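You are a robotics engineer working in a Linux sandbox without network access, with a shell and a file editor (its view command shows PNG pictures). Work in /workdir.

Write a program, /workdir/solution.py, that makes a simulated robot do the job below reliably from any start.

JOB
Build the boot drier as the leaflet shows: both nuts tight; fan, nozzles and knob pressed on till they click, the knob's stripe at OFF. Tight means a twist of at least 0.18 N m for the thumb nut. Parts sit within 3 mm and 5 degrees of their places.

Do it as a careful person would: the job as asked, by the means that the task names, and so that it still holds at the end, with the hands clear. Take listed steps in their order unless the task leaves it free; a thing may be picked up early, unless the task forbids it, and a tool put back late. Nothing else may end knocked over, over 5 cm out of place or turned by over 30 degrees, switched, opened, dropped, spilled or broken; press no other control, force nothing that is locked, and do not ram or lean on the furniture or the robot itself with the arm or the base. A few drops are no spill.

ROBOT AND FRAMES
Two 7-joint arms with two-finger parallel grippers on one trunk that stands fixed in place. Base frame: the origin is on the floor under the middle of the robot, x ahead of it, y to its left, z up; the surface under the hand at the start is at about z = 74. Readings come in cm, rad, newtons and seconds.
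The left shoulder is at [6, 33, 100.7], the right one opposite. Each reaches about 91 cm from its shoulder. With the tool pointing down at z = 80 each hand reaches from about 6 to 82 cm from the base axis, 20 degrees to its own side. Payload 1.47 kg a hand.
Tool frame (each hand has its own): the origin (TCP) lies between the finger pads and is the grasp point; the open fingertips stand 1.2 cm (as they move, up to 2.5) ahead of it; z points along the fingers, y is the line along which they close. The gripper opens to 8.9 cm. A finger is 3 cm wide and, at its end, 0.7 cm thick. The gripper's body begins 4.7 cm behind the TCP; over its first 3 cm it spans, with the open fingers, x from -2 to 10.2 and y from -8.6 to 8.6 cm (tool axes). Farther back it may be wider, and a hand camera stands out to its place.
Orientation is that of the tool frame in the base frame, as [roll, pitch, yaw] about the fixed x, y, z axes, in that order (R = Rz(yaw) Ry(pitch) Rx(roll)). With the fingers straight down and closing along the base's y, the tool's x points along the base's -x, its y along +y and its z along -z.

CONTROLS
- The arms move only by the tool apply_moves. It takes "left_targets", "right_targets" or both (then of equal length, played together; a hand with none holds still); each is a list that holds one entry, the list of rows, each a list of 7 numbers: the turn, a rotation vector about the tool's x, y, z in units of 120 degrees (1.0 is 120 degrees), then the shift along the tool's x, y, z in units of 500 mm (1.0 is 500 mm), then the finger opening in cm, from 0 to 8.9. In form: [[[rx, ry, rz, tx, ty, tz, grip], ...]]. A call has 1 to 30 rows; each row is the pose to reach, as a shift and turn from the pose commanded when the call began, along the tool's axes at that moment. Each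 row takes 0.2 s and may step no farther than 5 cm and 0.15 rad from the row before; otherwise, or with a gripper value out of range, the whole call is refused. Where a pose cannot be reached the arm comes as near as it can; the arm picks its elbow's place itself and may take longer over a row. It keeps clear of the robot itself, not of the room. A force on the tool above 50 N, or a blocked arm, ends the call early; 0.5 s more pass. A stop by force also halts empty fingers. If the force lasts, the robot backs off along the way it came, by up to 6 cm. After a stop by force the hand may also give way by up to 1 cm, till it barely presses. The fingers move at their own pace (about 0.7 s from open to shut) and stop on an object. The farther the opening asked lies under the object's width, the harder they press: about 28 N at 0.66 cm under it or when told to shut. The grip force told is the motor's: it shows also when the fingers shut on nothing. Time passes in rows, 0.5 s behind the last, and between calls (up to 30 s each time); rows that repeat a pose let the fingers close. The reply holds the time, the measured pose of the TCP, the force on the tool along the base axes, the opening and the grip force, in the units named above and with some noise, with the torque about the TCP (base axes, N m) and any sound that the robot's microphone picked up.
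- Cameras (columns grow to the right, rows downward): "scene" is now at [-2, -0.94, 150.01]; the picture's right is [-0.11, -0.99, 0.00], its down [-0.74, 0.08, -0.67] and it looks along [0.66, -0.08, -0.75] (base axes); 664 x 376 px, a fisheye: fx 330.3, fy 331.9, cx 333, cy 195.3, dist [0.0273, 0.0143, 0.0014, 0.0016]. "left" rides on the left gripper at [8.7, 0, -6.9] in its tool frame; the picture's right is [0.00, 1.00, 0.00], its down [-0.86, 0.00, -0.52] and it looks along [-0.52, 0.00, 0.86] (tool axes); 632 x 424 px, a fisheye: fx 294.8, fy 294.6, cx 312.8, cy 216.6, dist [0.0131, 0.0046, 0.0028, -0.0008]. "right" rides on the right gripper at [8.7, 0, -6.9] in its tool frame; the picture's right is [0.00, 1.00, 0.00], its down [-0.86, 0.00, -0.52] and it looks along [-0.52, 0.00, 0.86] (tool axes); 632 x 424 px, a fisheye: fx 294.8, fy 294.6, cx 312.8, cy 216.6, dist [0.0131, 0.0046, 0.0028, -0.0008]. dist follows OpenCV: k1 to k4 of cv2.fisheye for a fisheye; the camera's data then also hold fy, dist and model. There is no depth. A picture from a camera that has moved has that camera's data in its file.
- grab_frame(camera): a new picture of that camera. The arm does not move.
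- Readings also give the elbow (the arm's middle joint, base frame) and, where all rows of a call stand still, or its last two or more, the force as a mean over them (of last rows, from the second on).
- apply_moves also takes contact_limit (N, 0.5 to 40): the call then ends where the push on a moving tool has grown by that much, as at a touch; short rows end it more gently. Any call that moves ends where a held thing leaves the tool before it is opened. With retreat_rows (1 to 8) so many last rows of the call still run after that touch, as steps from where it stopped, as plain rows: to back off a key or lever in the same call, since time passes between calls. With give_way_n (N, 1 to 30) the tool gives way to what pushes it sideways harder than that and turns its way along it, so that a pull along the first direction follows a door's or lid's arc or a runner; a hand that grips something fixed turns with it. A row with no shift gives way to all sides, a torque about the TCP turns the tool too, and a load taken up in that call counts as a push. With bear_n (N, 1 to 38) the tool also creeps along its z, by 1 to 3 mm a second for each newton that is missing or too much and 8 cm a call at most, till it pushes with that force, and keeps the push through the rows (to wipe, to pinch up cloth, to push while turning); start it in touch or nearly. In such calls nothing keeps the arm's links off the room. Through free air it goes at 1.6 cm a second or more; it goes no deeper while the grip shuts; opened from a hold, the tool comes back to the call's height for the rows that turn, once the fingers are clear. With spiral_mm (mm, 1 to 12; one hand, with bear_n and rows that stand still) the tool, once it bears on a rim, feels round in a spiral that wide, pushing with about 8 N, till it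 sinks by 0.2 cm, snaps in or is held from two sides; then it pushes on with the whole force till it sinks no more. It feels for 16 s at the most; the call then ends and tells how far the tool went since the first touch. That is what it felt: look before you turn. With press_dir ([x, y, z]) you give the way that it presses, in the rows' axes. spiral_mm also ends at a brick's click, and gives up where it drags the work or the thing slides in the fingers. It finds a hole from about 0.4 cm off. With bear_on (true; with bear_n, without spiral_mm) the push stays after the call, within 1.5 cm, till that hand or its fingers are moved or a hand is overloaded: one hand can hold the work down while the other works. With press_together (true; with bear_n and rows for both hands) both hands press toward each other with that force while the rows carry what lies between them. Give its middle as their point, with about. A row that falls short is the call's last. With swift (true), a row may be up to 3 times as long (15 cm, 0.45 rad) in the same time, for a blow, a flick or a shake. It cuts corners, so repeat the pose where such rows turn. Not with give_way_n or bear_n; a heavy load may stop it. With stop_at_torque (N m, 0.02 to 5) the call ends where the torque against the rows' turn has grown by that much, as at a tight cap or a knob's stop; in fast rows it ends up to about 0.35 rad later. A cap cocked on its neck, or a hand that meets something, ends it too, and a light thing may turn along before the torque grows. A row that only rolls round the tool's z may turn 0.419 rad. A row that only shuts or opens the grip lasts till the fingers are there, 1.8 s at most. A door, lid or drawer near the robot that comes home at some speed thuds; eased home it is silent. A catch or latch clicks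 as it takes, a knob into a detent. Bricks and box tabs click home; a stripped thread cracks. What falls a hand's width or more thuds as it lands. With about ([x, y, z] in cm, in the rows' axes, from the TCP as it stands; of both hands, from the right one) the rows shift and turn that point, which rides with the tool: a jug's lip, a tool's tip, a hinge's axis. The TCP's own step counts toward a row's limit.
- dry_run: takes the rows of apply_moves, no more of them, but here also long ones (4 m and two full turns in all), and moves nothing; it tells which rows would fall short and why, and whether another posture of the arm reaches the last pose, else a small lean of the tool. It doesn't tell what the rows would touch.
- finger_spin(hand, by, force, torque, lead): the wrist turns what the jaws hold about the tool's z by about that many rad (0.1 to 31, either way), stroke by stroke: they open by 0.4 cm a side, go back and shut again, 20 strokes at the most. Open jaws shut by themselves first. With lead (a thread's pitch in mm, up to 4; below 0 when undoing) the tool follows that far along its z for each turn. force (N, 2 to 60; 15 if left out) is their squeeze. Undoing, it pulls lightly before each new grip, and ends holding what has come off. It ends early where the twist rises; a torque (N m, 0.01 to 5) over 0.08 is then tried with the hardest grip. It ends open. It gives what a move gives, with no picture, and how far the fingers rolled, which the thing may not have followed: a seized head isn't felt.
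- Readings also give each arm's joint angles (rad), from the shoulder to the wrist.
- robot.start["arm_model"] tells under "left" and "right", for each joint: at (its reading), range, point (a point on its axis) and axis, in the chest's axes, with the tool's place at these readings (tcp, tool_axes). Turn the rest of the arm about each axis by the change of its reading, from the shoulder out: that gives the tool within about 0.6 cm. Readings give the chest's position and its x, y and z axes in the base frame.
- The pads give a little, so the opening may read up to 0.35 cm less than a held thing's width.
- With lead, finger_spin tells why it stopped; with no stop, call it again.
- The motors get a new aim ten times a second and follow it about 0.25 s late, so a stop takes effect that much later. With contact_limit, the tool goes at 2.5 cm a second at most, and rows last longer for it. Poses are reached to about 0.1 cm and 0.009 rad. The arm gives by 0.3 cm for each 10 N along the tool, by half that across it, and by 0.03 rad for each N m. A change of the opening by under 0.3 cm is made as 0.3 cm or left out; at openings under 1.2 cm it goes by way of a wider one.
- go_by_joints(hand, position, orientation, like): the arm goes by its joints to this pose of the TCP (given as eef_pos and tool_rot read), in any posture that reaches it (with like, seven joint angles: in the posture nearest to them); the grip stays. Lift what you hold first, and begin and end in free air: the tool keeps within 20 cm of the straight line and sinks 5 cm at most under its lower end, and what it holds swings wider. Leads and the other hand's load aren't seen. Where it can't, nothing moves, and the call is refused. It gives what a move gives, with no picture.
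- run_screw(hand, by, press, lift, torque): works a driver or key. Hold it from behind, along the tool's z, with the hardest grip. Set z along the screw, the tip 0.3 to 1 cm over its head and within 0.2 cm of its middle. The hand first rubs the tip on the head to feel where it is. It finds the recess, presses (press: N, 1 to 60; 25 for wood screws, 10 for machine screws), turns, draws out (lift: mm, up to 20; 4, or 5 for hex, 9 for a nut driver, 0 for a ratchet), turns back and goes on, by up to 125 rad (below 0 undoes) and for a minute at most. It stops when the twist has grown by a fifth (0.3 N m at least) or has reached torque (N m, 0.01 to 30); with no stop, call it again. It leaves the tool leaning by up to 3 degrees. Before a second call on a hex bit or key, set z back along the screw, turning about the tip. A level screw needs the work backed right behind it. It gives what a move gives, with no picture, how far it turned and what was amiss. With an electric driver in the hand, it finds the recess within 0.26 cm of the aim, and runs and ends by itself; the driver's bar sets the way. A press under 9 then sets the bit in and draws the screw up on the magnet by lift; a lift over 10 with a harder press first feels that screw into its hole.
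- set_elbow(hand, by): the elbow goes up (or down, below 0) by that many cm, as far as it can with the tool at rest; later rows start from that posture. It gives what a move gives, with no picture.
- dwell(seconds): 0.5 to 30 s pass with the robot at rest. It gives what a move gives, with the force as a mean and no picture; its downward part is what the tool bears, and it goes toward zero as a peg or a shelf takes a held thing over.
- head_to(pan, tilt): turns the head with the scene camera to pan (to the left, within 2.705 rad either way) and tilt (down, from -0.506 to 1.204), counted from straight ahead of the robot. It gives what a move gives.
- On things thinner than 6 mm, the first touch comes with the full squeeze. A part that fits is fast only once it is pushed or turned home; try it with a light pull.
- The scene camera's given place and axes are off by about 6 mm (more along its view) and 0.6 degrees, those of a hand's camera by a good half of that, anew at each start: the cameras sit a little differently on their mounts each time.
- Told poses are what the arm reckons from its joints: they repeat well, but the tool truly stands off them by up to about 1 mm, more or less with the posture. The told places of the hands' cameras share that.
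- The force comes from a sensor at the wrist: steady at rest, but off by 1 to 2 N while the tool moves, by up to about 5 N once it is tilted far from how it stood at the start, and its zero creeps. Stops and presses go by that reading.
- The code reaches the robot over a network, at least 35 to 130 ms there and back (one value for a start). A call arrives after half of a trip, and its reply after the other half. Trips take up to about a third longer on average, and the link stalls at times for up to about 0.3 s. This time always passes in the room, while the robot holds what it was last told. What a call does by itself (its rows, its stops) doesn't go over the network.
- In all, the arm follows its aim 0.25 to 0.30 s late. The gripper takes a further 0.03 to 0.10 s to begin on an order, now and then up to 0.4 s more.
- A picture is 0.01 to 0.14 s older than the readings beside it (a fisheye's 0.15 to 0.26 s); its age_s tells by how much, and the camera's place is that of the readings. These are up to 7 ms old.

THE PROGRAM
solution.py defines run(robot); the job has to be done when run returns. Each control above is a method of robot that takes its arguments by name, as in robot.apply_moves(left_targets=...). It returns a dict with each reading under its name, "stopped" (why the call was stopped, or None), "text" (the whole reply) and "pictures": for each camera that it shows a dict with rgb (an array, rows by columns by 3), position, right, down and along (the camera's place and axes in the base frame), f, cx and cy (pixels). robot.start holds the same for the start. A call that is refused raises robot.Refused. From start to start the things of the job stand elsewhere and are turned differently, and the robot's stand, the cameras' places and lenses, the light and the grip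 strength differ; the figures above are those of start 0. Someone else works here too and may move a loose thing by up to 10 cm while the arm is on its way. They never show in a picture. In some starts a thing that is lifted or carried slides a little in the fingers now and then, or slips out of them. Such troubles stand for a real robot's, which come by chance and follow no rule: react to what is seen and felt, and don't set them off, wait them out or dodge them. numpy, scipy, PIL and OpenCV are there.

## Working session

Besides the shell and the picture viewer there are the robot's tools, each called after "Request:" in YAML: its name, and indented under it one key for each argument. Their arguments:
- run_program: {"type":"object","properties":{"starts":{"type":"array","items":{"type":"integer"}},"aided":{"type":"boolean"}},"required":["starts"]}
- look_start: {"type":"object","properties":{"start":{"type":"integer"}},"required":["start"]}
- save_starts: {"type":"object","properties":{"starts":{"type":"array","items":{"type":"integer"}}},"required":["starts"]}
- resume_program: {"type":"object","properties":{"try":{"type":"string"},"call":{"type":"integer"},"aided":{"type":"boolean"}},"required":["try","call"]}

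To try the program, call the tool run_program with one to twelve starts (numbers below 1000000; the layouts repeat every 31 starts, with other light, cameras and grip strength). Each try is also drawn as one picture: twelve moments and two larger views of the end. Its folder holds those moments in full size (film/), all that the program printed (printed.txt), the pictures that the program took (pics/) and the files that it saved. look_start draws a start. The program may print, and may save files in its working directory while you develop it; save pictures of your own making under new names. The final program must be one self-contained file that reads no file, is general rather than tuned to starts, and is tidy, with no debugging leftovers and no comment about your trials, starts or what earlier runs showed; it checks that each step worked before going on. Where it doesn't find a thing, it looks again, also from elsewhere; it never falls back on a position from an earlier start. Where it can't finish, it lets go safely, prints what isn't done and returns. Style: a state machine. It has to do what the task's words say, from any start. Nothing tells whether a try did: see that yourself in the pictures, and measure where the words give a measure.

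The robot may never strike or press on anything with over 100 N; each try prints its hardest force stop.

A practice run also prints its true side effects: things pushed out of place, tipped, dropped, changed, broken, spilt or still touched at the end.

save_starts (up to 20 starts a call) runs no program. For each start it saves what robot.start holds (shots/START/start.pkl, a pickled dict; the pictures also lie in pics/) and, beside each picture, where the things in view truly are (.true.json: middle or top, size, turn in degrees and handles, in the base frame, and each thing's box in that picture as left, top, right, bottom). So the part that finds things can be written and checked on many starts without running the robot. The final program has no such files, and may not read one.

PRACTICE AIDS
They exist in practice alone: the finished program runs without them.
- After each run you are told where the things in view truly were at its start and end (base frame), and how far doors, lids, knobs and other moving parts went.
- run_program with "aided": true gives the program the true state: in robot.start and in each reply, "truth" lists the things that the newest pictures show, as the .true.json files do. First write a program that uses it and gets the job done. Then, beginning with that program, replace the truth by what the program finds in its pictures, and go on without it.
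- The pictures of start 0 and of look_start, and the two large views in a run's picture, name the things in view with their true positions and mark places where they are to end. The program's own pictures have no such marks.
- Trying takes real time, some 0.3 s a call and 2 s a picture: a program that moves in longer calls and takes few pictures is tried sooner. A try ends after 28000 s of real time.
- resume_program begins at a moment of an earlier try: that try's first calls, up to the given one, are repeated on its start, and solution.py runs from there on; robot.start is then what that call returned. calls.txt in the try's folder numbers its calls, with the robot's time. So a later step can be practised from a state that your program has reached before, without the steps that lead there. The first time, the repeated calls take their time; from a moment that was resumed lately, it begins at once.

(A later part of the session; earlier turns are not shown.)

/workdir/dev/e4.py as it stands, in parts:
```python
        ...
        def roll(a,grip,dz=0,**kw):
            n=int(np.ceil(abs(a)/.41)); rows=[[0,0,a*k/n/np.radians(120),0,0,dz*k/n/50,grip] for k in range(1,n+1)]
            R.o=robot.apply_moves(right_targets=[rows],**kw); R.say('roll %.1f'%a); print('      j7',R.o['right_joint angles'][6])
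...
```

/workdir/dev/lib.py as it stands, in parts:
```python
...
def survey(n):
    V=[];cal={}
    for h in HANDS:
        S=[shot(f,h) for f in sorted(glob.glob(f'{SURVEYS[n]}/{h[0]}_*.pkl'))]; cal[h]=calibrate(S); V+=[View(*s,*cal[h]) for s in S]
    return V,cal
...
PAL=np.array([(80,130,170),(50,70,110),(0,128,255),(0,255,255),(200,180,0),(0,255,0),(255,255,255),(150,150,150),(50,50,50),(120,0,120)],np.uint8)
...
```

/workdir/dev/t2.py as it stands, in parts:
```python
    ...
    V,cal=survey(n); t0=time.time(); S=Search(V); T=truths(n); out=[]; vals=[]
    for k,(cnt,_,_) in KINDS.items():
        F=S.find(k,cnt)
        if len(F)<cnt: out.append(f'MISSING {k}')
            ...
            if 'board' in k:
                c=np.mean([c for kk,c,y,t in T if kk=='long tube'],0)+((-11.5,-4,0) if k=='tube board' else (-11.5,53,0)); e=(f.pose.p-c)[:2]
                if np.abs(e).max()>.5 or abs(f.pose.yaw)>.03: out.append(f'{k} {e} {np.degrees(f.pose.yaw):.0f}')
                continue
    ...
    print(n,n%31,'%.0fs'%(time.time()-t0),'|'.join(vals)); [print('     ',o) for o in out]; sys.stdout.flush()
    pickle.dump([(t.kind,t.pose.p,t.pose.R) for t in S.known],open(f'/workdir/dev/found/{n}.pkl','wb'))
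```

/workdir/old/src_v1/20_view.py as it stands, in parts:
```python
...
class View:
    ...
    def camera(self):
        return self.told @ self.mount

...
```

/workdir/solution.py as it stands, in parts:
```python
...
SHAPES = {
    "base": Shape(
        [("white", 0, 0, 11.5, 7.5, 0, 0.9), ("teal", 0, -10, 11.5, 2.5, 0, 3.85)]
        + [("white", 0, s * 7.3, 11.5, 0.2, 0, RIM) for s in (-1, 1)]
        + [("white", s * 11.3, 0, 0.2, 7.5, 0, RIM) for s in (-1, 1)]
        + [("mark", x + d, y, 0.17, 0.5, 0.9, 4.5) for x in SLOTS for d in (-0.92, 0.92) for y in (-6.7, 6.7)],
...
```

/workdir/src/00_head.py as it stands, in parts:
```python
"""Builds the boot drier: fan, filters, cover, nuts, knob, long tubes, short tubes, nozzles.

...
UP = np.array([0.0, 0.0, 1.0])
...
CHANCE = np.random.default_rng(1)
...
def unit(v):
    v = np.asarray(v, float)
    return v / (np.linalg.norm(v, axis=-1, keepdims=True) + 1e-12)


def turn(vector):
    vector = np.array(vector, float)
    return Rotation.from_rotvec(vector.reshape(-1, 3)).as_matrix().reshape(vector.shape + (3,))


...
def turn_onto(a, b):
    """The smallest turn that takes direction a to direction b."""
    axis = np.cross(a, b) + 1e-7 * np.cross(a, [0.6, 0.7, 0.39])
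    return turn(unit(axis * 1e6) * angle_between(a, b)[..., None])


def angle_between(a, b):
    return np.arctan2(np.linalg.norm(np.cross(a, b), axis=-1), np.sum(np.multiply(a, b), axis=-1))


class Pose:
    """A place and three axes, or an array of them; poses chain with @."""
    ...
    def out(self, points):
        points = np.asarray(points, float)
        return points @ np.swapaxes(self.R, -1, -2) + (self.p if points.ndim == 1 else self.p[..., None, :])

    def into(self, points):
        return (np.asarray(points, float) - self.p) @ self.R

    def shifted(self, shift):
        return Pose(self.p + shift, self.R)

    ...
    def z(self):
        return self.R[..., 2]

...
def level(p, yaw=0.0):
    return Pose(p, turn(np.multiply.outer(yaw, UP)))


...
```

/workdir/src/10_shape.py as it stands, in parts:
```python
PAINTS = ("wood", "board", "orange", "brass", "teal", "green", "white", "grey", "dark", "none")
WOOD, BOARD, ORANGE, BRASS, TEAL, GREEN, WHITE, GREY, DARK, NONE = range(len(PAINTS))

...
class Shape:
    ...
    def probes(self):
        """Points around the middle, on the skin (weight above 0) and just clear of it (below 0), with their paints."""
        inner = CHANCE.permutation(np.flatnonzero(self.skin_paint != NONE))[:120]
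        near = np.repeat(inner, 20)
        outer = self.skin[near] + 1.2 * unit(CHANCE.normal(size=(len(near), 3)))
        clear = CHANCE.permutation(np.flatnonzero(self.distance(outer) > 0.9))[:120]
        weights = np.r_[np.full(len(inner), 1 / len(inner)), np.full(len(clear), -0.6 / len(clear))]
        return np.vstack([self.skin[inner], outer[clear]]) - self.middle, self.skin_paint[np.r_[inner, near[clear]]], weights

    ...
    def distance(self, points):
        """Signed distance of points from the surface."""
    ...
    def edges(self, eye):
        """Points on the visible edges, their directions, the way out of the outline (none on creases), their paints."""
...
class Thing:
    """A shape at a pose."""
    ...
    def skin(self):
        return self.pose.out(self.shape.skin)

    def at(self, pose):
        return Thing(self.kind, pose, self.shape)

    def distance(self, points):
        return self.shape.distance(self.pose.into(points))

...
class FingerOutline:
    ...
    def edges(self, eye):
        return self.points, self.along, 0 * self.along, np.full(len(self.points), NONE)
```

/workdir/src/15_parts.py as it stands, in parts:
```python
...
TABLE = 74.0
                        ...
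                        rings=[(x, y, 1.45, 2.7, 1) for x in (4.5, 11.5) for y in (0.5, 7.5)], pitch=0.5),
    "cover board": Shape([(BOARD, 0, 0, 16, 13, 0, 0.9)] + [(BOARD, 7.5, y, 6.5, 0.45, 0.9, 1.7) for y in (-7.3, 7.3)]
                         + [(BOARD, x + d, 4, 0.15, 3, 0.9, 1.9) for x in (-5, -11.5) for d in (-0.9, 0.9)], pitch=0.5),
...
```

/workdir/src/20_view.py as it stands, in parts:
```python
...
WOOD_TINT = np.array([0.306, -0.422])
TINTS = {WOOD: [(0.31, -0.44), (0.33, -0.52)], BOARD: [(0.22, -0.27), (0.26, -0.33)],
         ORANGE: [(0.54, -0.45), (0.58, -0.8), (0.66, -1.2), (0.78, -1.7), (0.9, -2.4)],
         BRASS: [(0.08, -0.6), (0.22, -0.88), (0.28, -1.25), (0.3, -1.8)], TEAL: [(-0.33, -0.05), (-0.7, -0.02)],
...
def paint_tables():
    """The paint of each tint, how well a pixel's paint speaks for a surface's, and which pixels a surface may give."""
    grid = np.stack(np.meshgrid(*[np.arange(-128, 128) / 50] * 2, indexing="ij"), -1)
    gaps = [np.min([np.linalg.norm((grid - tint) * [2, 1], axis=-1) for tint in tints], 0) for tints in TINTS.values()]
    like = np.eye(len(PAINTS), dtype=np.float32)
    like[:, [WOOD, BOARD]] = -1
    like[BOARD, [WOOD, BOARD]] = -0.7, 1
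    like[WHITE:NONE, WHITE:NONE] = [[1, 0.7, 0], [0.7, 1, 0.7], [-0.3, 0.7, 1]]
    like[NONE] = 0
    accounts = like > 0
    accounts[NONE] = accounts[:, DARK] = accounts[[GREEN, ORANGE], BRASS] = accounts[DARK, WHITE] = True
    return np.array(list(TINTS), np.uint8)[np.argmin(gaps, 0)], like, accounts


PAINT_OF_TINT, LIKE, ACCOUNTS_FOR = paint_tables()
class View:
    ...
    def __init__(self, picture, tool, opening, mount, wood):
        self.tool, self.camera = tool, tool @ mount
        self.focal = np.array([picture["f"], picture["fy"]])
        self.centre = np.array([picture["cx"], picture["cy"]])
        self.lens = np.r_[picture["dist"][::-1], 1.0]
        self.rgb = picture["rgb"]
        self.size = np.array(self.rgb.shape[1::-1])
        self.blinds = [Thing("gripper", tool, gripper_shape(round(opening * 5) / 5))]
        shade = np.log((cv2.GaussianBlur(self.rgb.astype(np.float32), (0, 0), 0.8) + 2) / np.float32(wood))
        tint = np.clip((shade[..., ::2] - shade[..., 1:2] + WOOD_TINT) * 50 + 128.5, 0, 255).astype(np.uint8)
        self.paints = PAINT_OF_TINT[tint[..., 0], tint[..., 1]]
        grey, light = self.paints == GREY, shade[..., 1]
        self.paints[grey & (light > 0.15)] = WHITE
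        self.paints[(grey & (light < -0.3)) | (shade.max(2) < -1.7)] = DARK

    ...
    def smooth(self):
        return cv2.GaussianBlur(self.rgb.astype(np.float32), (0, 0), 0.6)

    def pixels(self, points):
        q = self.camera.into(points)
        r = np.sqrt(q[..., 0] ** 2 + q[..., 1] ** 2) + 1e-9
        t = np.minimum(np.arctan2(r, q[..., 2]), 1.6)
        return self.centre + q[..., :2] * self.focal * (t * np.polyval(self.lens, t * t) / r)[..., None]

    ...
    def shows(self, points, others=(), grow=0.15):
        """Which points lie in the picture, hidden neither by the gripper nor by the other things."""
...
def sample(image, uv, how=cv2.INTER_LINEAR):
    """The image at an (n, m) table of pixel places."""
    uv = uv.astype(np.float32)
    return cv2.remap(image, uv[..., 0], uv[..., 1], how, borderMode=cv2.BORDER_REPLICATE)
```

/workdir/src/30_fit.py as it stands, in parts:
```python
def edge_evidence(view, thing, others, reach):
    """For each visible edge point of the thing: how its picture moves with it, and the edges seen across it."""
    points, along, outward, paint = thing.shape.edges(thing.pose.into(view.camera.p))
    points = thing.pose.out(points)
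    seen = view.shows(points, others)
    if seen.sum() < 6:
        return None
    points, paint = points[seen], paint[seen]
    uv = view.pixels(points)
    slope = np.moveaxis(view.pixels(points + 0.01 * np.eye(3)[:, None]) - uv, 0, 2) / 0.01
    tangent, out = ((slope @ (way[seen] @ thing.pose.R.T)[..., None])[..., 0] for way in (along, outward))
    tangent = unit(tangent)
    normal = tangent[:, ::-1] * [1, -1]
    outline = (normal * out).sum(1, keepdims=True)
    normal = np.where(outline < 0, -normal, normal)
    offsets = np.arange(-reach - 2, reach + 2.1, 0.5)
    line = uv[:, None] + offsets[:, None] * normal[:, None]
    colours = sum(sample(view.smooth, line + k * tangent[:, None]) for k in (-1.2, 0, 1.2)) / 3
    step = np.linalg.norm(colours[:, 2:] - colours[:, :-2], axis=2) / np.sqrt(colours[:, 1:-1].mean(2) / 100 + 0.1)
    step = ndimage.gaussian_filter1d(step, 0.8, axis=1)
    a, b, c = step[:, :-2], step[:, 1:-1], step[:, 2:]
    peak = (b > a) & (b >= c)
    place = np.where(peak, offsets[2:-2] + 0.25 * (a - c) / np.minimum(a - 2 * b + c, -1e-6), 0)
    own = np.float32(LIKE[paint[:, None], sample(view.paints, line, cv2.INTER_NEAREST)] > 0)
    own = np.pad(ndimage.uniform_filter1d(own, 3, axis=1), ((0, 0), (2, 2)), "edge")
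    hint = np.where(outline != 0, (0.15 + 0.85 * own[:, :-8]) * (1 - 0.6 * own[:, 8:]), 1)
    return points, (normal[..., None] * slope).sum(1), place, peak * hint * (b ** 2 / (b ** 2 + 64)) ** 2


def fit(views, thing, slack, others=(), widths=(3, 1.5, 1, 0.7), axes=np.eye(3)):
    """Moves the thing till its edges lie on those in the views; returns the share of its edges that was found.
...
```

View /workdir/pics/a.png

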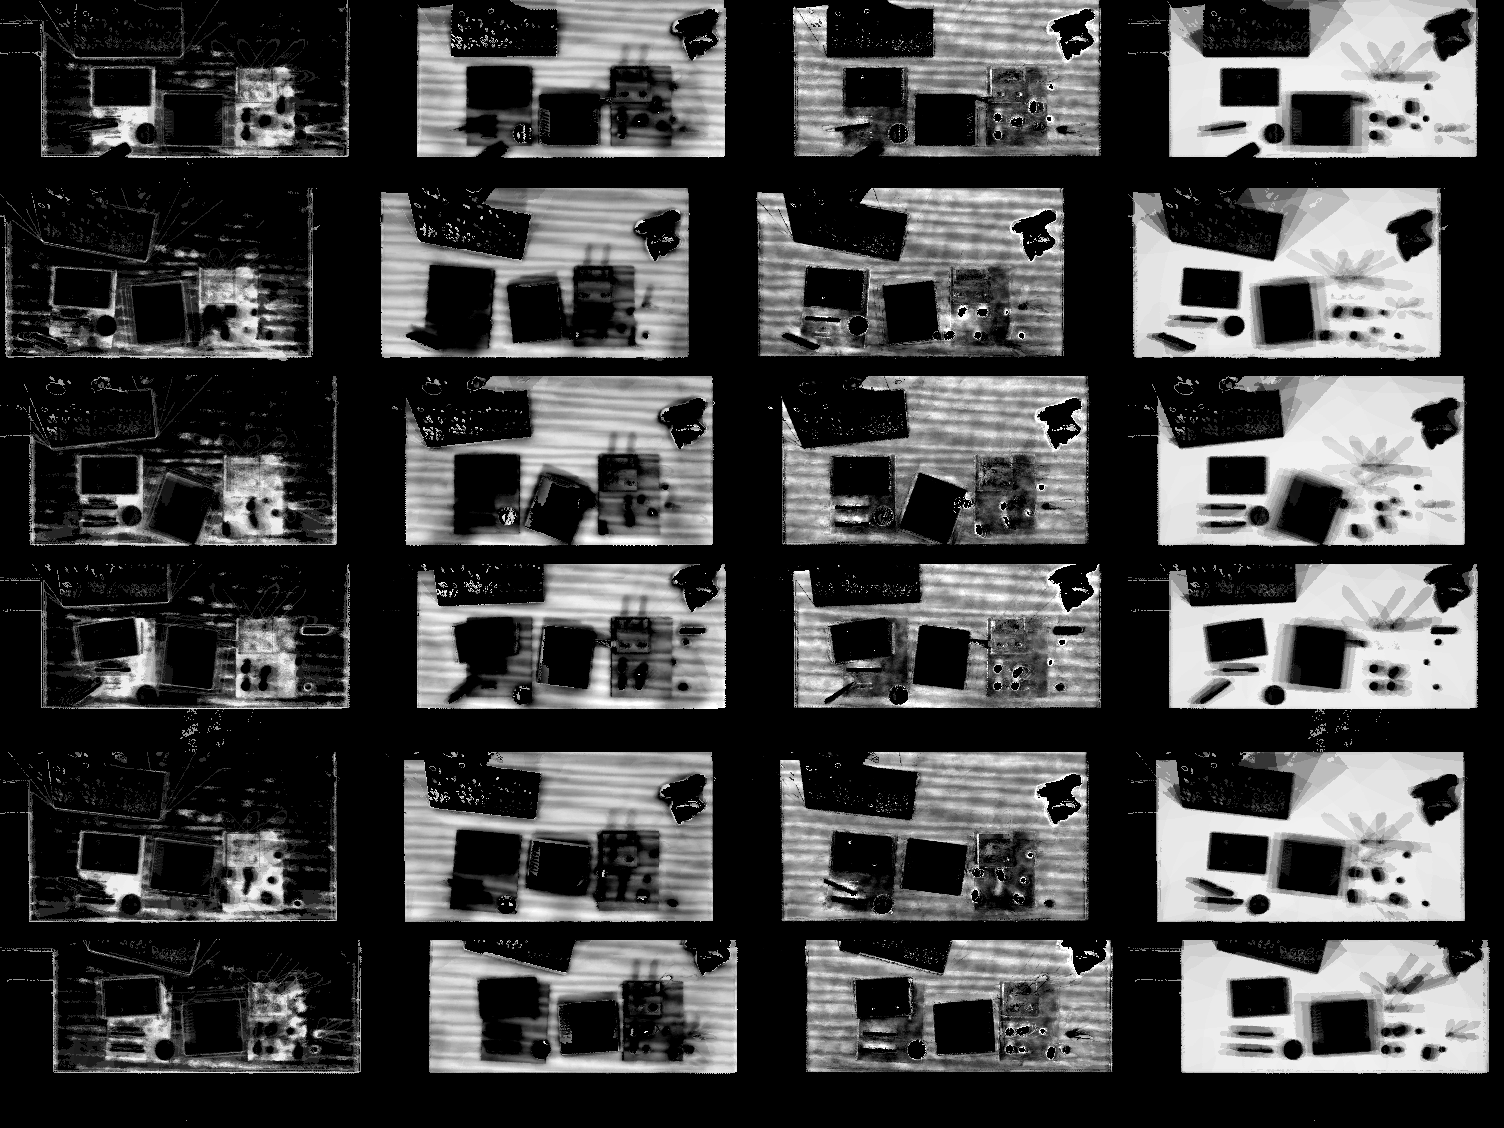

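```bash
cd /workdir && python3 - <<'EOF'
s=open('/workdir/src/20_view.py').read()
s=s.replace("""TINTS = {WOOD: [(0.31, -0.44), (0.33, -0.52)], BOARD: [(0.22, -0.27), (0.26, -0.33)],
""","""TINTS = {WOOD: [(0.22, -0.27), (0.26, -0.33), (0.31, -0.44), (0.33, -0.52)],
""")
s=s.replace("""        grey, light = self.paints == GREY, shade[..., 1]
""","""        grey, wooden, light = self.paints == GREY, self.paints == WOOD, shade[..., 1]
        self.paints[wooden & (light < np.percentile(np.append(light[wooden], 0), 60) - 0.25)] = BOARD
""")
open('/workdir/src/20_view.py','w').write(s)

s=open('/workdir/src/10_shape.py').read()
s=s.replace("np.full(len(clear), -0.6 / len(clear))","np.full(len(clear), -0.9 / len(clear))")
open('/workdir/src/10_shape.py','w').write(s)
EOF
cat > src/40_find.py <<'EOF'
# ---------------------------------------------------------------- finding things

UPRIGHT, ON_SIDE, ON_END, UPSIDE_DOWN = turn([[0, 0, 0], [0, np.pi / 2, 0], [np.pi / 2, 0, 0], [np.pi, 0, 0]])
ROUND_RESTS = [UPRIGHT, ON_SIDE, UPSIDE_DOWN]

# For each kind: how many there are, the paint that gives it away, and the ways it can rest on a level top.
KINDS = {"base": (1, TEAL, [UPRIGHT]), "cover": (1, DARK, [UPRIGHT]), "long tube": (2, TEAL, ROUND_RESTS),
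         "fan": (1, ORANGE, ROUND_RESTS), "filter": (2, GREEN, [UPRIGHT, ON_SIDE, ON_END]),
         "nozzle": (4, ORANGE, ROUND_RESTS), "short tube": (2, WHITE, ROUND_RESTS), "nut": (2, BRASS, ROUND_RESTS),
         "knob": (1, DARK, ROUND_RESTS), "tube board": (1, BOARD, [UPRIGHT]), "cover board": (1, BOARD, [UPRIGHT])}
BOARDS = ("tube board", "cover board")
FLAT = ("base", *BOARDS)


def lattice(low, high, pitch):
    return np.stack(np.meshgrid(*[np.arange(a, b + 1e-6, pitch) for a, b in zip(low, high)], indexing="ij"), -1)


def flipped(thing, R=UPSIDE_DOWN):
    return thing.at(thing.pose @ Pose(thing.shape.middle, R) @ Pose(-thing.shape.middle))


def best_views(views, thing, others=(), n=6):
    """The views that show most of the thing, near and unhidden."""
    points = thing.pose.out(thing.shape.probes[0][:40] + thing.shape.middle)
    worth = [view.shows(points, others).mean() / np.linalg.norm(view.camera.p - thing.middle) for view in views]
    return [views[k] for k in np.argsort(worth)[::-1][:n] if worth[k] > 0.3 * max(worth)]


def contrast(views, thing, others=()):
    """The share of the thing's outline that has its paint on the inside and another on the outside."""
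    marks = [np.zeros(1)]
    for view in views:
        points, _, outward, paint = thing.shape.edges(thing.pose.into(view.camera.p))
        points, outward = thing.pose.out(points), outward @ thing.pose.R.T
        sight = unit(points - view.camera.p)
        seen = view.shows(points, others) & outward.any(1)
        across = unit(outward - sight * (outward * sight).sum(1, keepdims=True))
        across *= 2.2 * np.linalg.norm(points - view.camera.p, axis=1, keepdims=True) / view.focal[0]
        inner, outer = (LIKE[paint, view.paints.take(view.cells(points + side * across))] > 0 for side in (-1, 1))
        marks.append((inner & ~outer)[seen])
    return float(np.concatenate(marks).mean())


def settle(thing):
    """Lays a thing that seems to rest on a level top exactly onto it; tells whether it did."""
    up = thing.pose.R[2]
    for rest in KINDS[thing.kind][2]:
        if thing.kind == "filter":
            wanted = rest[2] * (1 if rest[2] @ up > 0 else -1)
        else:
            wanted = unit(up * [1, 1, 0] + 1e-9) if rest is ON_SIDE else rest[2]
        if angle_between(up, wanted) < 0.015 + 0.16 / thing.shape.radius:
            R = thing.pose.R @ turn_onto(wanted, up)
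            pose = Pose(thing.middle - R @ thing.shape.middle, R)
            gaps = LEVELS[:1 if thing.kind in FLAT else 3] - pose.out(thing.shape.points)[:, 2].min()
            gap = gaps[np.abs(gaps).argmin()]
            if abs(gap) < 0.35 or thing.kind in FLAT:
                thing.pose = pose.shifted(gap * UP)
                return True
    return False


class Ground:
    """The table's top as a map of 1 cm cells: where it is, and how high the unknown things on it may stand."""

    LOW = np.array([10.0, -90.0, TABLE])
    CELLS = lattice(LOW, (120, 90, TABLE), 1.0)[:, :, 0]

    def __init__(self, wood):
        parts, _ = ndimage.label(ndimage.binary_opening(wood, iterations=2))
        largest = parts == np.bincount(parts.flat)[1:].argmax() + 1
        outline = cv2.convexHull(np.argwhere(largest).astype(np.int32)[:, ::-1])
        self.top = cv2.fillConvexPoly(np.zeros(wood.shape, np.uint8), outline, 1) > 0
        self.inland = ndimage.distance_transform_edt(np.pad(self.top, 1))[1:-1, 1:-1]
        self.height = np.full(wood.shape, TABLE)

    def note_clutter(self, strange):
        """Takes the wide patches of what isn't table or part for things that rise steeply from their rims."""
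        strange = strange & np.maximum.accumulate(self.inland > 1, axis=0)
        wide = ndimage.binary_dilation(ndimage.distance_transform_edt(strange) > 3.5, iterations=12, mask=strange)
        depth = ndimage.distance_transform_edt(ndimage.binary_dilation(wide))
        self.height = TABLE + np.where(depth > 0, np.minimum(2 + 1.8 * depth, 30), 0)

    def read(self, layer, points):
        cells = np.clip(points[..., :2] - self.LOW[:2] + 0.5, 0, np.subtract(layer.shape, 1)).astype(int)
        return layer[cells[..., 0], cells[..., 1]]


class Search:
    """Finds things by their paints in several views. What is accounted for is painted out, so it isn't found again."""

    def __init__(self, views, ground=None):
        self.views, self.maps, self.known = views, [view.paints.copy() for view in views], []
        for view, paints in zip(views, self.maps):
            rows, columns = np.ogrid[:paints.shape[0], :paints.shape[1]]
            paints[np.hypot(columns - view.centre[0], rows - view.centre[1]) > 1.05 * view.focal[0]] = NONE
            paints[[0, -1]] = paints[:, [0, -1]] = NONE
            for thing in view.blinds:
                self.paint_out(view, paints, thing, 15)
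        self.wood = self.counts(Ground.CELLS)[..., :BOARD + 1].sum(-1)
        self.ground = ground or Ground(self.wood > 0.55)
        self.ignore(self.ground.inland < 1.5, WHITE)

    def ignore(self, cells, from_paint):
        """Paints out what may lie beyond these cells of the table's plane, from the given paint on."""
        for view, paints in zip(self.views, self.maps):
            rays = view.rays(lattice((1.5, 1.5), view.size[::-1], 4)[..., ::-1])
            feet = view.camera.p + rays * (view.camera.p[2] - TABLE) / np.maximum(-rays[..., 2:], 0.01)
            paints[np.kron(self.ground.read(cells, feet), np.ones((4, 4), bool)) & (paints >= from_paint)] = NONE

    def ignore_clutter(self):
        clear = np.min([thing.distance(Ground.CELLS) for thing in self.known] + [self.wood + 9], 0) > 3
        self.ground.note_clutter((self.wood < 0.2) & clear & (self.counts(Ground.CELLS)[..., ORANGE] < 0.5))

    @staticmethod
    def paint_out(view, paints, thing, margin=5):
        masks = {}
        for paint, points in thing.shape.pieces:
            outline = cv2.convexHull(np.int32(view.pixels(thing.pose.out(points)) + 0.5))
            mask = masks.setdefault(paint, np.zeros_like(paints))
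            cv2.polylines(cv2.fillConvexPoly(mask, outline, 1), [outline], True, 1, margin)
        for paint, mask in masks.items():
            cells = np.flatnonzero(mask)
            paints.put(cells[ACCOUNTS_FOR[paint, paints.take(cells)]], NONE)

    def accept(self, thing):
        self.known.append(thing)
        for view, paints in zip(self.views, self.maps):
            self.paint_out(view, paints, thing)

    def counts(self, points):
        """For each point, the share of the views that show each paint there."""
        points = points.astype(np.float32)
        seen = np.stack([paints.take(view.cells(points)) for view, paints in zip(self.views, self.maps)])
        counts = np.stack([(seen == paint).sum(0, np.uint8) for paint in range(NONE)], -1)
        return counts / (counts.sum(-1, keepdims=True, dtype=np.float32) + 0.7)

    def seeds(self, kind, n):
        """Places where the views agree on the kind's paint, best first."""
        shape, paint = SHAPES[kind], KINDS[kind][1]
        corners = self.ground.CELLS[self.ground.top]
        grid = lattice(corners.min(0) + (-4, 0, 0.8), corners.max(0) + (0, 0, 1 if paint == BOARD else 9), 1.0)
        votes = np.maximum(self.counts(grid) @ LIKE[paint, :NONE], 0) ** 2
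        size = 0.3 * shape.radius if kind in ("cover", "fan", *BOARDS) else 1.5 if kind == "base" else 0.6
        votes = ndimage.gaussian_filter(votes, (size, size, 0.5)) - 0.8 * ndimage.gaussian_filter(votes, (4 * size, 4 * size, 0.5))
        votes[self.ground.read(self.ground.height, grid) > TABLE] = 0
        found, least = [], max(0.02, 0.25 * votes.max())
        while len(found) < n and votes.max() > least:
            found.append(grid[np.unravel_index(votes.argmax(), votes.shape)])
            votes[np.linalg.norm((grid - found[-1])[..., :2], axis=-1) < max(2.5, 0.7 * shape.radius)] = 0
        return found

    def guesses(self, kind, seed):
        """Poses near the seed that suit the paints: the best for each way of resting, and the best of any tilt."""
        shape = SHAPES[kind]
        points, paints, weights = shape.probes
        pitch, reach = np.clip(shape.radius / 11, 0.3, 0.8), 1.7 * shape.radius + 2
        low = np.array([seed[0] - reach, seed[1] - reach, TABLE - 1.5])
        high = np.array([seed[0] + reach, seed[1] + reach, seed[2] + min(reach, 8 if kind in FLAT else 15)])
        grid = lattice(low, high, pitch)
        votes = self.counts(grid) @ LIKE[:, :NONE].T
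        votes[grid[..., 2] < TABLE - 0.8] = -0.5

        def worth(poses):
            cells = np.clip((poses.out(points) - low) / pitch + 0.5, 0, np.subtract(votes.shape[:3], 1)).astype(int)
            found = votes[cells[..., 0], cells[..., 1], cells[..., 2], paints]
            return np.maximum(found, np.where(weights > 0, -1, 0)) @ weights

        found = []
        for rest in KINDS[kind][2] + [None] * (kind not in FLAT):
            R = turn(CHANCE.normal(size=(1200, 3)) * 3) if rest is None else level(0 * UP, CHANCE.uniform(0, 7, 1200)).R @ rest
            places = seed + CHANCE.normal(size=(1200, 3)) * shape.radius * (0.4, 0.4, 0.2)
            if rest is not None:
                lowest = ((shape.points - shape.middle) @ rest[2]).min()
                places[:, 2] = CHANCE.choice(LEVELS[:1 if kind in FLAT else 3], 1200) - lowest
            poses = Pose(places, R)
            for step in (0.3, 0.2, 0.12, 0.08, 0.05, 0.03):
                poses = poses[np.argsort(-worth(poses))[:15].repeat(20)]
                shift, spin = CHANCE.normal(size=(2, 300, 3)) * step * (np.arange(300) % 20 > 0)[:, None]
                if rest is not None:
                    shift, spin = shift * (1 - UP), spin * UP
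                poses = Pose(poses.p + shift * shape.radius * 0.6, turn(spin) @ poses.R)
            values = worth(poses)
            found.append((values.max(), Thing(kind, poses[values.argmax()] @ Pose(-shape.middle))))
        return found

    def refined(self, thing):
        """Fits the thing to its edges; returns how well edges and paints bear it out."""
        others = [other for other in self.known if other.kind not in BOARDS]
        views = best_views(self.views, thing, others)
        tilt = 1e-3 if thing.kind in FLAT else 0.25
        wide = (6, 4) if thing.shape.radius > 10 else ()
        support = fit(views, thing, [1, 1, 2 * tilt, tilt, tilt, 0.25], others, wide + (3, 2, 1.5, 1, 0.7))
        value = support * contrast(views, thing, others)
        return value * (1.06 if settle(thing) else 1) * (thing.skin[:, 2].min() > TABLE - 0.25 * thing.shape.radius)

    def find(self, kind, n):
        """Up to n more things of a kind."""
        guesses = sorted((guess for seed in self.seeds(kind, n + 3) for guess in self.guesses(kind, seed)), key=lambda g: -g[0])
        guesses = [thing for value, thing in guesses if value > 0.3 * guesses[0][0]]
        found, fitted = [], []
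        while len(found) < n and (guesses or fitted):
            tried, guesses = guesses[:6], guesses[6:]
            if kind in BOARDS:
                tried += [flipped(thing, turn(np.pi * UP)) for thing in tried]
            elif KINDS[kind][2] is ROUND_RESTS:
                tried += [flipped(thing) for thing in tried if abs(thing.pose.z[2]) < 0.9]
            fitted += [(self.refined(thing), thing) for thing in tried]
            value, best = max(fitted, key=lambda pair: pair[0])
            if value < 0.2 and guesses:
                continue
            best.value = value
            found.append(best)
            self.accept(best)
            guesses = [thing for thing in guesses if np.mean(best.distance(thing.skin) < 0.3) < 0.25]
            fitted = [pair for pair in fitted if np.mean(best.distance(pair[1].skin) < 0.3) < 0.25]
        return found


EOF
sed -i 's/        F=S.find(k,cnt)/        F=S.find(k,cnt)\n        if k=="cover": S.ignore_clutter()/' dev/t2.py
(python3 dev/t2.py 31 33 > /tmp/a.txt 2>&1 & python3 dev/t2.py 51 38 > /tmp/b.txt 2>&1; wait); cat /tmp/a.txt /tmp/b.txt
```

```text
31 0 31s bae 29|cor 62|loe 25 19|fan 38|fir 69 43|noe 75 71 70 67|she 65 54|nut 43 29|knb 63|tud 06|cod 01
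      cover at [65.  26.  77.1] err [-0.04  0.05 -2.45] tilt 180/0 v0.62
      long tube at [ 69.  -23.5  82.5] err [28.56 74.11 -3.01] tilt 143/0 v0.20
      short tube at [ 60.  -15.2  78.6] err [ 1.33  3.96 -3.01] tilt 93/58 v0.55
      nut at [ 52.5 -43.9  74.9] err [0.13 0.16 0.35] tilt 42/15 v0.43
      tube board [-5.16  0.02] 0
      cover board [-5.97 -0.89] -69
33 2 32s bae 25|cor 55|loe 20 18|fan 38|fir 39 33|noe 64 45 56 65|she 09 05|nut 53 41|knb 53|tud 12|cod 04
      cover at [59.8 41.7 77.1] err [ 0.02 -0.21 -2.35] tilt 179/0 v0.55
      long tube at [64.  -8.5 82.5] err [33.83 76.5   0.76] tilt 7/0 v0.20
      long tube at [64.  -8.5 82.5] err [35.41 78.08 -5.18] tilt 124/0 v0.18
      short tube at [ 38.  -26.7  80. ] err [16.58 46.25 -2.39] tilt 90/0 v0.09
      short tube at [ 52.9 -32.6  79.1] err [31.88 48.54 -4.76] tilt 92/0 v0.06
      nut at [ 50.1 -26.2  75.6] err [-0.14  0.09  0.39] tilt 46/0 v0.53
      nut at [ 40.8 -32.7  74.7] err [0.18 0.01 0.23] tilt 39/0 v0.41
      tube board [-0.35 57.15] -4
      cover board [  0.07 -52.6 ] -0
51 20 31s bae 30|cor 70|loe 28 21|fan 38|fir 47 43|noe 67 61 60 54|she 65 65|nut 35 32|knb 11|tud 11|cod 03
      cover at [69.  31.5 77.1] err [ 0.18  0.12 -2.54] tilt 177/3 v0.70
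      long tube at [ 74.  -23.5  82.5] err [ 0.13 -0.03  0.8 ] tilt 180/0 v0.28
      nut at [ 68.5 -48.8  74.7] err [ 0.21 -0.33  0.46] tilt 127/0 v0.36
      nut at [ 60.5 -44.   75. ] err [ 0.23 -0.18 -0.25] tilt 0/44 v0.32
      knob at [ 50.7 -47.8  75. ] err [23.3  17.43  7.37] tilt 93/0 v0.11
      cover board [ 1.4  -4.06] -99
38 7 30s bae 23|cor 29|loe 19 13|fan 38|fir 37 34|noe 65 65 63 62|she 11 10|nut 70 60|knb 59|tud 01|cod 00
      long tube at [ 64.  -18.5  82.5] err [ 0.24 -0.21 -0.9 ] tilt 180/0 v0.13
      short tube at [ 48.1 -42.2  79.1] err [ 21.77 -18.9   -4.43] tilt 90/0 v0.11
      short tube at [ 48.1 -42.2  79.1] err [ 32.32 -18.9   -4.4 ] tilt 88/0 v0.11
      nut at [ 55.3 -40.5  74.7] err [ 0.1   0.05 -0.  ] tilt 8/0 v0.71
      tube board [-1.8  10.67] -73
      cover board [-7.13 -1.1 ] -62
```

```bash
cd /workdir && cat > dev/t4.py <<'EOF'
exec(open('/workdir/dev/lib.py').read())
rows=[]
for n in map(int,sys.argv[1:]):
    V,cal=survey(n)
    rows.append(np.hstack([x[:300] for i in (6,11) for x in ((255*(V[i].rgb[...,::-1]/255.)**.75).astype(np.uint8)[:,130:600],PAL[V[i].paints][:,130:600])]))
cv2.imwrite('pics/a.png',np.vstack(rows))
EOF
python3 dev/t4.py 38 33 51
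```

```text
(no output)
```

View /workdir/pics/a.png

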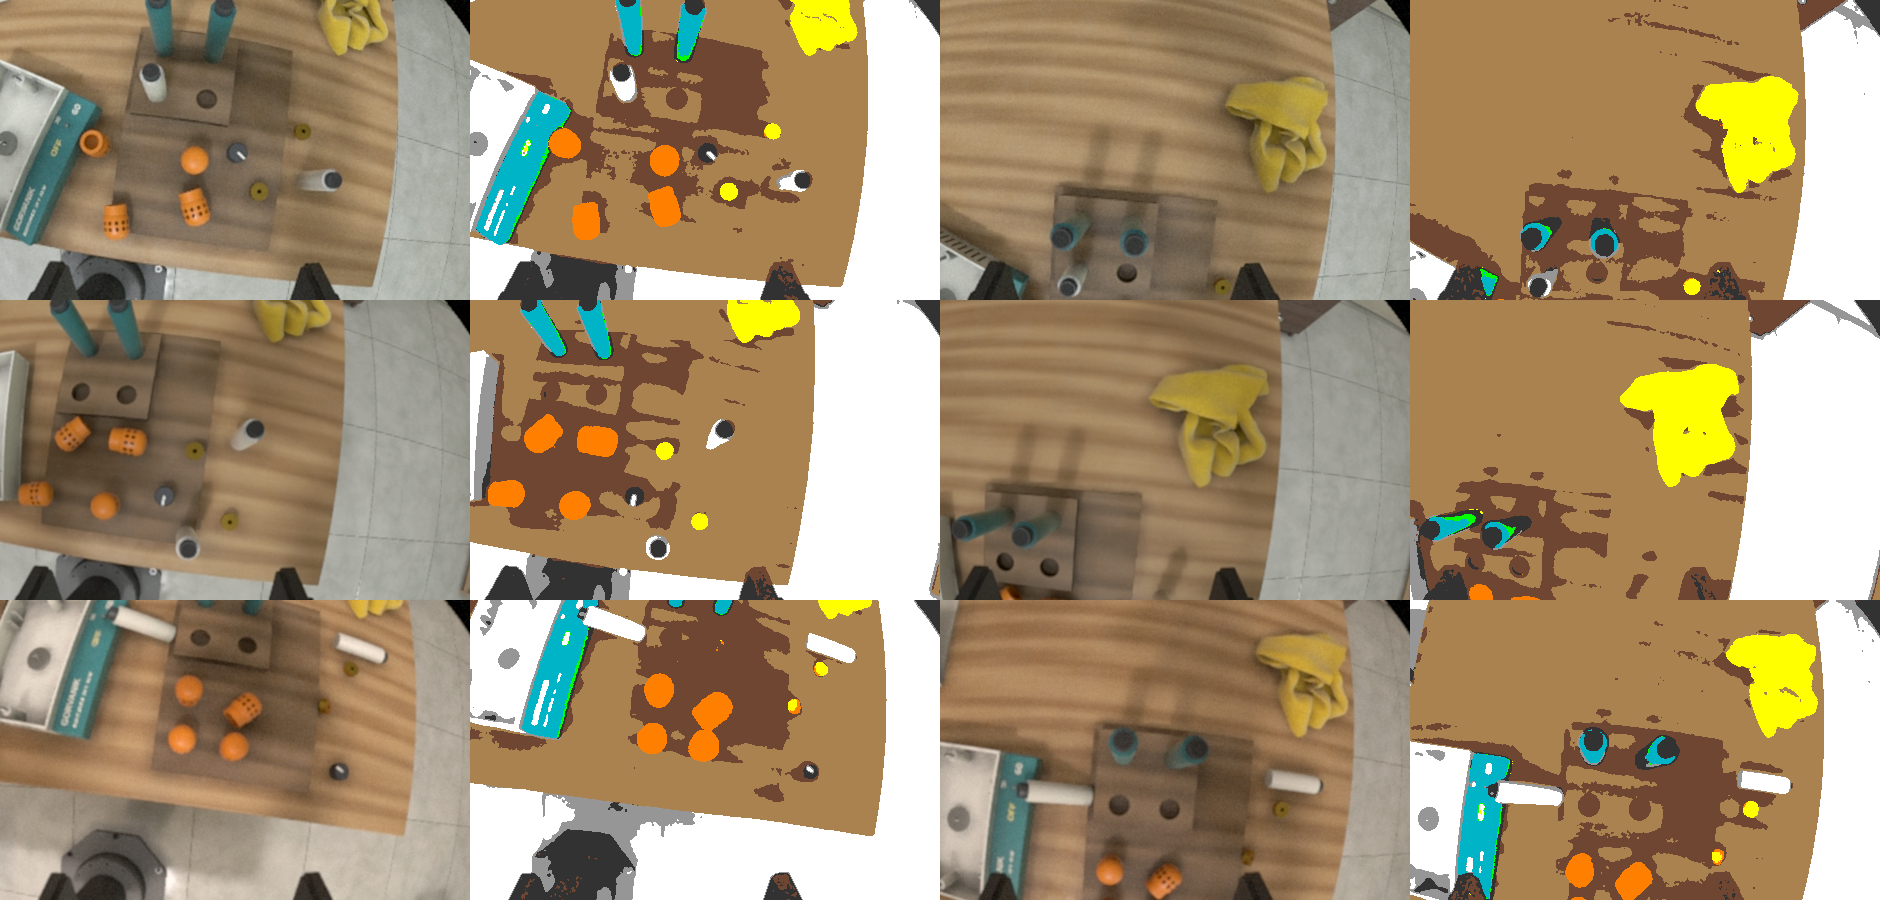

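```bash
cd /workdir && python3 - <<'EOF'
s=open('/workdir/src/20_view.py').read()
s=s.replace("""TINTS = {WOOD: [(0.22, -0.27), (0.26, -0.33), (0.31, -0.44), (0.33, -0.52)],
""","""TINTS = {WOOD: [(0.31, -0.44), (0.33, -0.52)], PALE: [(0.2, -0.25), (0.24, -0.31)],
""")
s=s.replace("""        grey, wooden, light = self.paints == GREY, self.paints == WOOD, shade[..., 1]
        self.paints[wooden & (light < np.percentile(np.append(light[wooden], 0), 60) - 0.25)] = BOARD
""","""        grey, light = self.paints == GREY, shade[..., 1]
""")
s=s.replace("""    like[:, [WOOD, BOARD]] = -1
    like[BOARD, [WOOD, BOARD]] = -0.7, 1
""","""    like[:, [WOOD, PALE]] = -1
    like[WHITE, [WOOD, PALE]] = -0.6, 0.1
    like[TEAL, [GREEN, GREY, DARK]] = 0.7, 0.2, 0.4
""")
s=s.replace("""    like[NONE] = 0
    accounts = like > 0
""","""    like[[WOOD, NONE]] = 0
    accounts = like > 0.15
""")
open('/workdir/src/20_view.py','w').write(s)

s=open('/workdir/src/10_shape.py').read()
s=s.replace('"board"','"pale"').replace("WOOD, BOARD, ORANGE","WOOD, PALE, ORANGE")
s=s.replace("""        inner = CHANCE.permutation(np.flatnonzero(self.skin_paint != NONE))[:120]
""","""        chances = (self.skin_paint != NONE) / np.bincount(self.skin_paint)[self.skin_paint] ** 0.6
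        inner = CHANCE.choice(len(chances), 120, p=chances / chances.sum())
""")
open('/workdir/src/10_shape.py','w').write(s)
s=open('/workdir/src/15_parts.py').read()
s=s.replace("(BOARD,","(WOOD,")
open('/workdir/src/15_parts.py','w').write(s)
s=open('/workdir/src/30_fit.py').read()
s=s.replace("""    own = np.float32(LIKE[paint[:, None], sample(view.paints, line, cv2.INTER_NEAREST)] > 0)
""","""    own = np.clip(1.5 * LIKE[paint[:, None], sample(view.paints, line, cv2.INTER_NEAREST)], 0, 1)
""").replace("hint = np.where(outline != 0, ","hint = np.where((outline != 0) & (paint[:, None] != WOOD), ")
open('/workdir/src/30_fit.py','w').write(s)

s=open('/workdir/src/40_find.py').read()
a=s.index('# For each kind'); b=s.index('def lattice')
s=s[:a]+'''# For each kind: how many there are, the paints that give it away, and the ways it can rest on a level top.
KINDS = {"base": (1, [TEAL], [UPRIGHT]), "cover": (1, [DARK], [UPRIGHT]), "long tube": (2, [TEAL], ROUND_RESTS),
         "fan": (1, [ORANGE], ROUND_RESTS), "filter": (2, [GREEN], [UPRIGHT, ON_SIDE, ON_END]),
         "nozzle": (4, [ORANGE], ROUND_RESTS), "short tube": (2, [WHITE, DARK], ROUND_RESTS),
         "nut": (2, [BRASS], ROUND_RESTS), "knob": (1, [DARK], ROUND_RESTS)}
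BOARDS = ("tube board", "cover board")


'''+s[b:]
s=s.replace("""        inner, outer = (LIKE[paint, view.paints.take(view.cells(points + side * across))] > 0 for side in (-1, 1))
        marks.append((inner & ~outer)[seen])""","""        inner, outer = (np.clip(1.5 * LIKE[paint, view.paints.take(view.cells(points + side * across))], 0, 1) for side in (-1, 1))
        marks.append((inner * (1 - outer))[seen])""")
s=s.replace("thing.kind in FLAT",'thing.kind == "base"').replace("[..., :BOARD + 1]","[..., [WOOD, PALE]]")
s=s.replace("""        shape, paint = SHAPES[kind], KINDS[kind][1]
        corners = self.ground.CELLS[self.ground.top]
        grid = lattice(corners.min(0) + (-4, 0, 0.8), corners.max(0) + (0, 0, 1 if paint == BOARD else 9), 1.0)
        votes = np.maximum(self.counts(grid) @ LIKE[paint, :NONE], 0) ** 2
        size = 0.3 * shape.radius if kind in ("cover", "fan", *BOARDS) else 1.5 if kind == "base" else 0.6
""","""        shape, corners = SHAPES[kind], self.ground.CELLS[self.ground.top]
        grid = lattice(corners.min(0) + (-4, 0, 0.8), corners.max(0) + (0, 0, 12), 1.0)
        votes = (np.maximum(self.counts(grid) @ LIKE[KINDS[kind][1], :NONE].T, 0) ** 2).max(-1)
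        size = {"cover": 4, "base": 1.5, "fan": 1.3}.get(kind, 0.6)
""")
s=s.replace("""seed[2] + min(reach, 8 if kind in FLAT else 15)])""","""seed[2] + (8 if flat else reach)])""")
s=s.replace("""        shape = SHAPES[kind]
        points, paints, weights = shape.probes
""","""        shape, flat = SHAPES[kind], len(KINDS[kind][2]) == 1
        points, paints, weights = shape.probes
""")
s=s.replace("[None] * (kind not in FLAT)","[None] * (not flat)").replace('LEVELS[:1 if kind in FLAT else 3]','LEVELS[:1 if kind == "base" else 3]')
s=s.replace("""            if kind in BOARDS:
                tried += [flipped(thing, turn(np.pi * UP)) for thing in tried]
            elif KINDS""","""            if KINDS""")
s=s.replace("""        support = fit(views, thing, [1, 1, 2 * tilt, tilt, tilt, 0.25], others, wide + (3, 2, 1.5, 1, 0.7))
        value = support * contrast(views, thing, others)
        return value * (1.06 if settle(thing) else 1) * (thing.skin[:, 2].min() > TABLE - 0.25 * thing.shape.radius)
""","""        support = fit(views, thing, [1, 1, 2 * tilt, tilt, tilt, 0.25], others, wide + (3, 2, 1.5, 1, 0.7))
        likely = 1 + settle(thing) * (0.15 if thing.pose.z[2] > 0.9 else 0.07)
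        return support * contrast(views, thing, others) ** 0.5 * likely * (thing.skin[:, 2].min() > TABLE - 0.25 * thing.shape.radius)
""")
s=s.replace("if value < 0.2 and guesses","if value < 0.3 and guesses")
s=s.rstrip()+'''

    def find_boards(self):
        """The two boards that the parts came on: oblongs of darker wood, square to the table."""
        plane, lights = lattice(Ground.LOW + 0.9 * UP, (120, 90, TABLE + 0.9), 0.5)[:, :, 0], []
        for view, paints in zip(self.views, self.maps):
            cells = view.cells(plane)
            light = np.ma.array(np.log(view.smooth[..., 0].take(cells) + 2), mask=paints.take(cells) > PALE)
            lights.append([np.ma.diff(light, axis=axis, append=0) for axis in (0, 1)])
        slopes = [np.ma.mean(np.ma.stack([pair[axis] for pair in lights]), 0).filled(0).clip(-0.1, 0.1) for axis in (0, 1)]
        found = []
        for kind in BOARDS:
            hx, hy = (2 * SHAPES[kind].boxes[0, 3:5]).astype(int)
            ends, sides = (ndimage.uniform_filter(s, size) for s, size in zip(slopes, [(2, 2 * hy), (2 * hx, 2)]))
            votes = np.roll(ends, -hx, 0) - np.roll(ends, hx, 0) + np.roll(sides, -hy, 1) - np.roll(sides, hy, 1)
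            for board in found:
                votes[np.abs(plane - board.pose.p).max(-1) < 25] = -1
            tried = []
            for _ in range(3):
                place = plane[np.unravel_index(votes.argmax(), votes.shape)] - 0.9 * UP
                votes[np.abs(plane - place).max(-1) < 2.5] = -1
                tried += [Thing(kind, level(place, yaw)) for yaw in (0, np.pi)]
            values = [fit(best_views(self.views, board, self.known), board, [0.5, 0.5, 1e-3, 1e-4, 1e-4, 0.02], self.known)
                      for board in tried]
            found.append(tried[np.argmax(values)])
            found[-1].value = max(values)
        return found


'''
open('/workdir/src/40_find.py','w').write(s)
s=open('/workdir/dev/t2.py').read()
s=s.replace("""    for k,(cnt,_,_) in KINDS.items():
        F=S.find(k,cnt)""","""    for k,(cnt,_,_) in [*KINDS.items(),('board',(2,0,0))]:
        F=S.find(k,cnt) if k!='board' else S.find_boards()""").replace("if k=='tube board'","if f.kind=='tube board'").replace("out.append(f'{k} {e}","out.append(f'{f.kind} {e}")
s=s.replace("for t in S.known]","for t in S.known+F]")
open('/workdir/dev/t2.py','w').write(s)
EOF
(python3 dev/t2.py 31 33 > /tmp/a.txt 2>&1 & python3 dev/t2.py 51 38 > /tmp/b.txt 2>&1; wait); cat /tmp/a.txt /tmp/b.txt
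```

```text
31 0 29s bae 47|cor 43|loe 54 50|fan 49|fir 71 55|noe 73 84 81 73|she 67 51|nut 45 42|knb 75|bod 65 67
      long tube at [ 69.  -23.5  82.5] err [ 0.03 -0.1  -0.9 ] tilt 180/0 v0.51
      nut at [ 52.5 -43.9  74.9] err [0.13 0.12 0.31] tilt 40/15 v0.46
33 2 27s bae 43|cor 43|loe 42 38|fan 50|fir 48 48|noe 63 73 70 57|she 40 13|nut 48 78|knb 39|bod 64 68
      short tube at [ 38.  -26.7  80. ] err [ 1.94  1.4  -3.28] tilt 89/0 v0.13
      nut at [ 40.8 -32.7  74.7] err [0.18 0.   0.22] tilt 39/0 v0.48
      knob at [ 43.3 -22.9  75.9] err [57.44 29.83  4.69] tilt 97/0 v0.40
      cover board [-0.26  1.14] -4
51 20 26s bae 48|cor 43|loe 53 44|fan 51|fir 61 51|noe 72 78 75 64|she 67 66|nut 30 47|knb 54|bod 60 67
      nut at [ 68.5 -48.8  74.7] err [0.16 0.25 0.44] tilt 98/0 v0.30
38 7 28s bae 42|cor 45|loe 49 46|fan 51|fir 50 43|noe 68 77 68 66|she 49 49|nut 51 72|knb 70|bod 61 70
      nut at [ 55.3 -40.5  74.7] err [ 0.35 -0.03  0.15] tilt 50/0 v0.52
```

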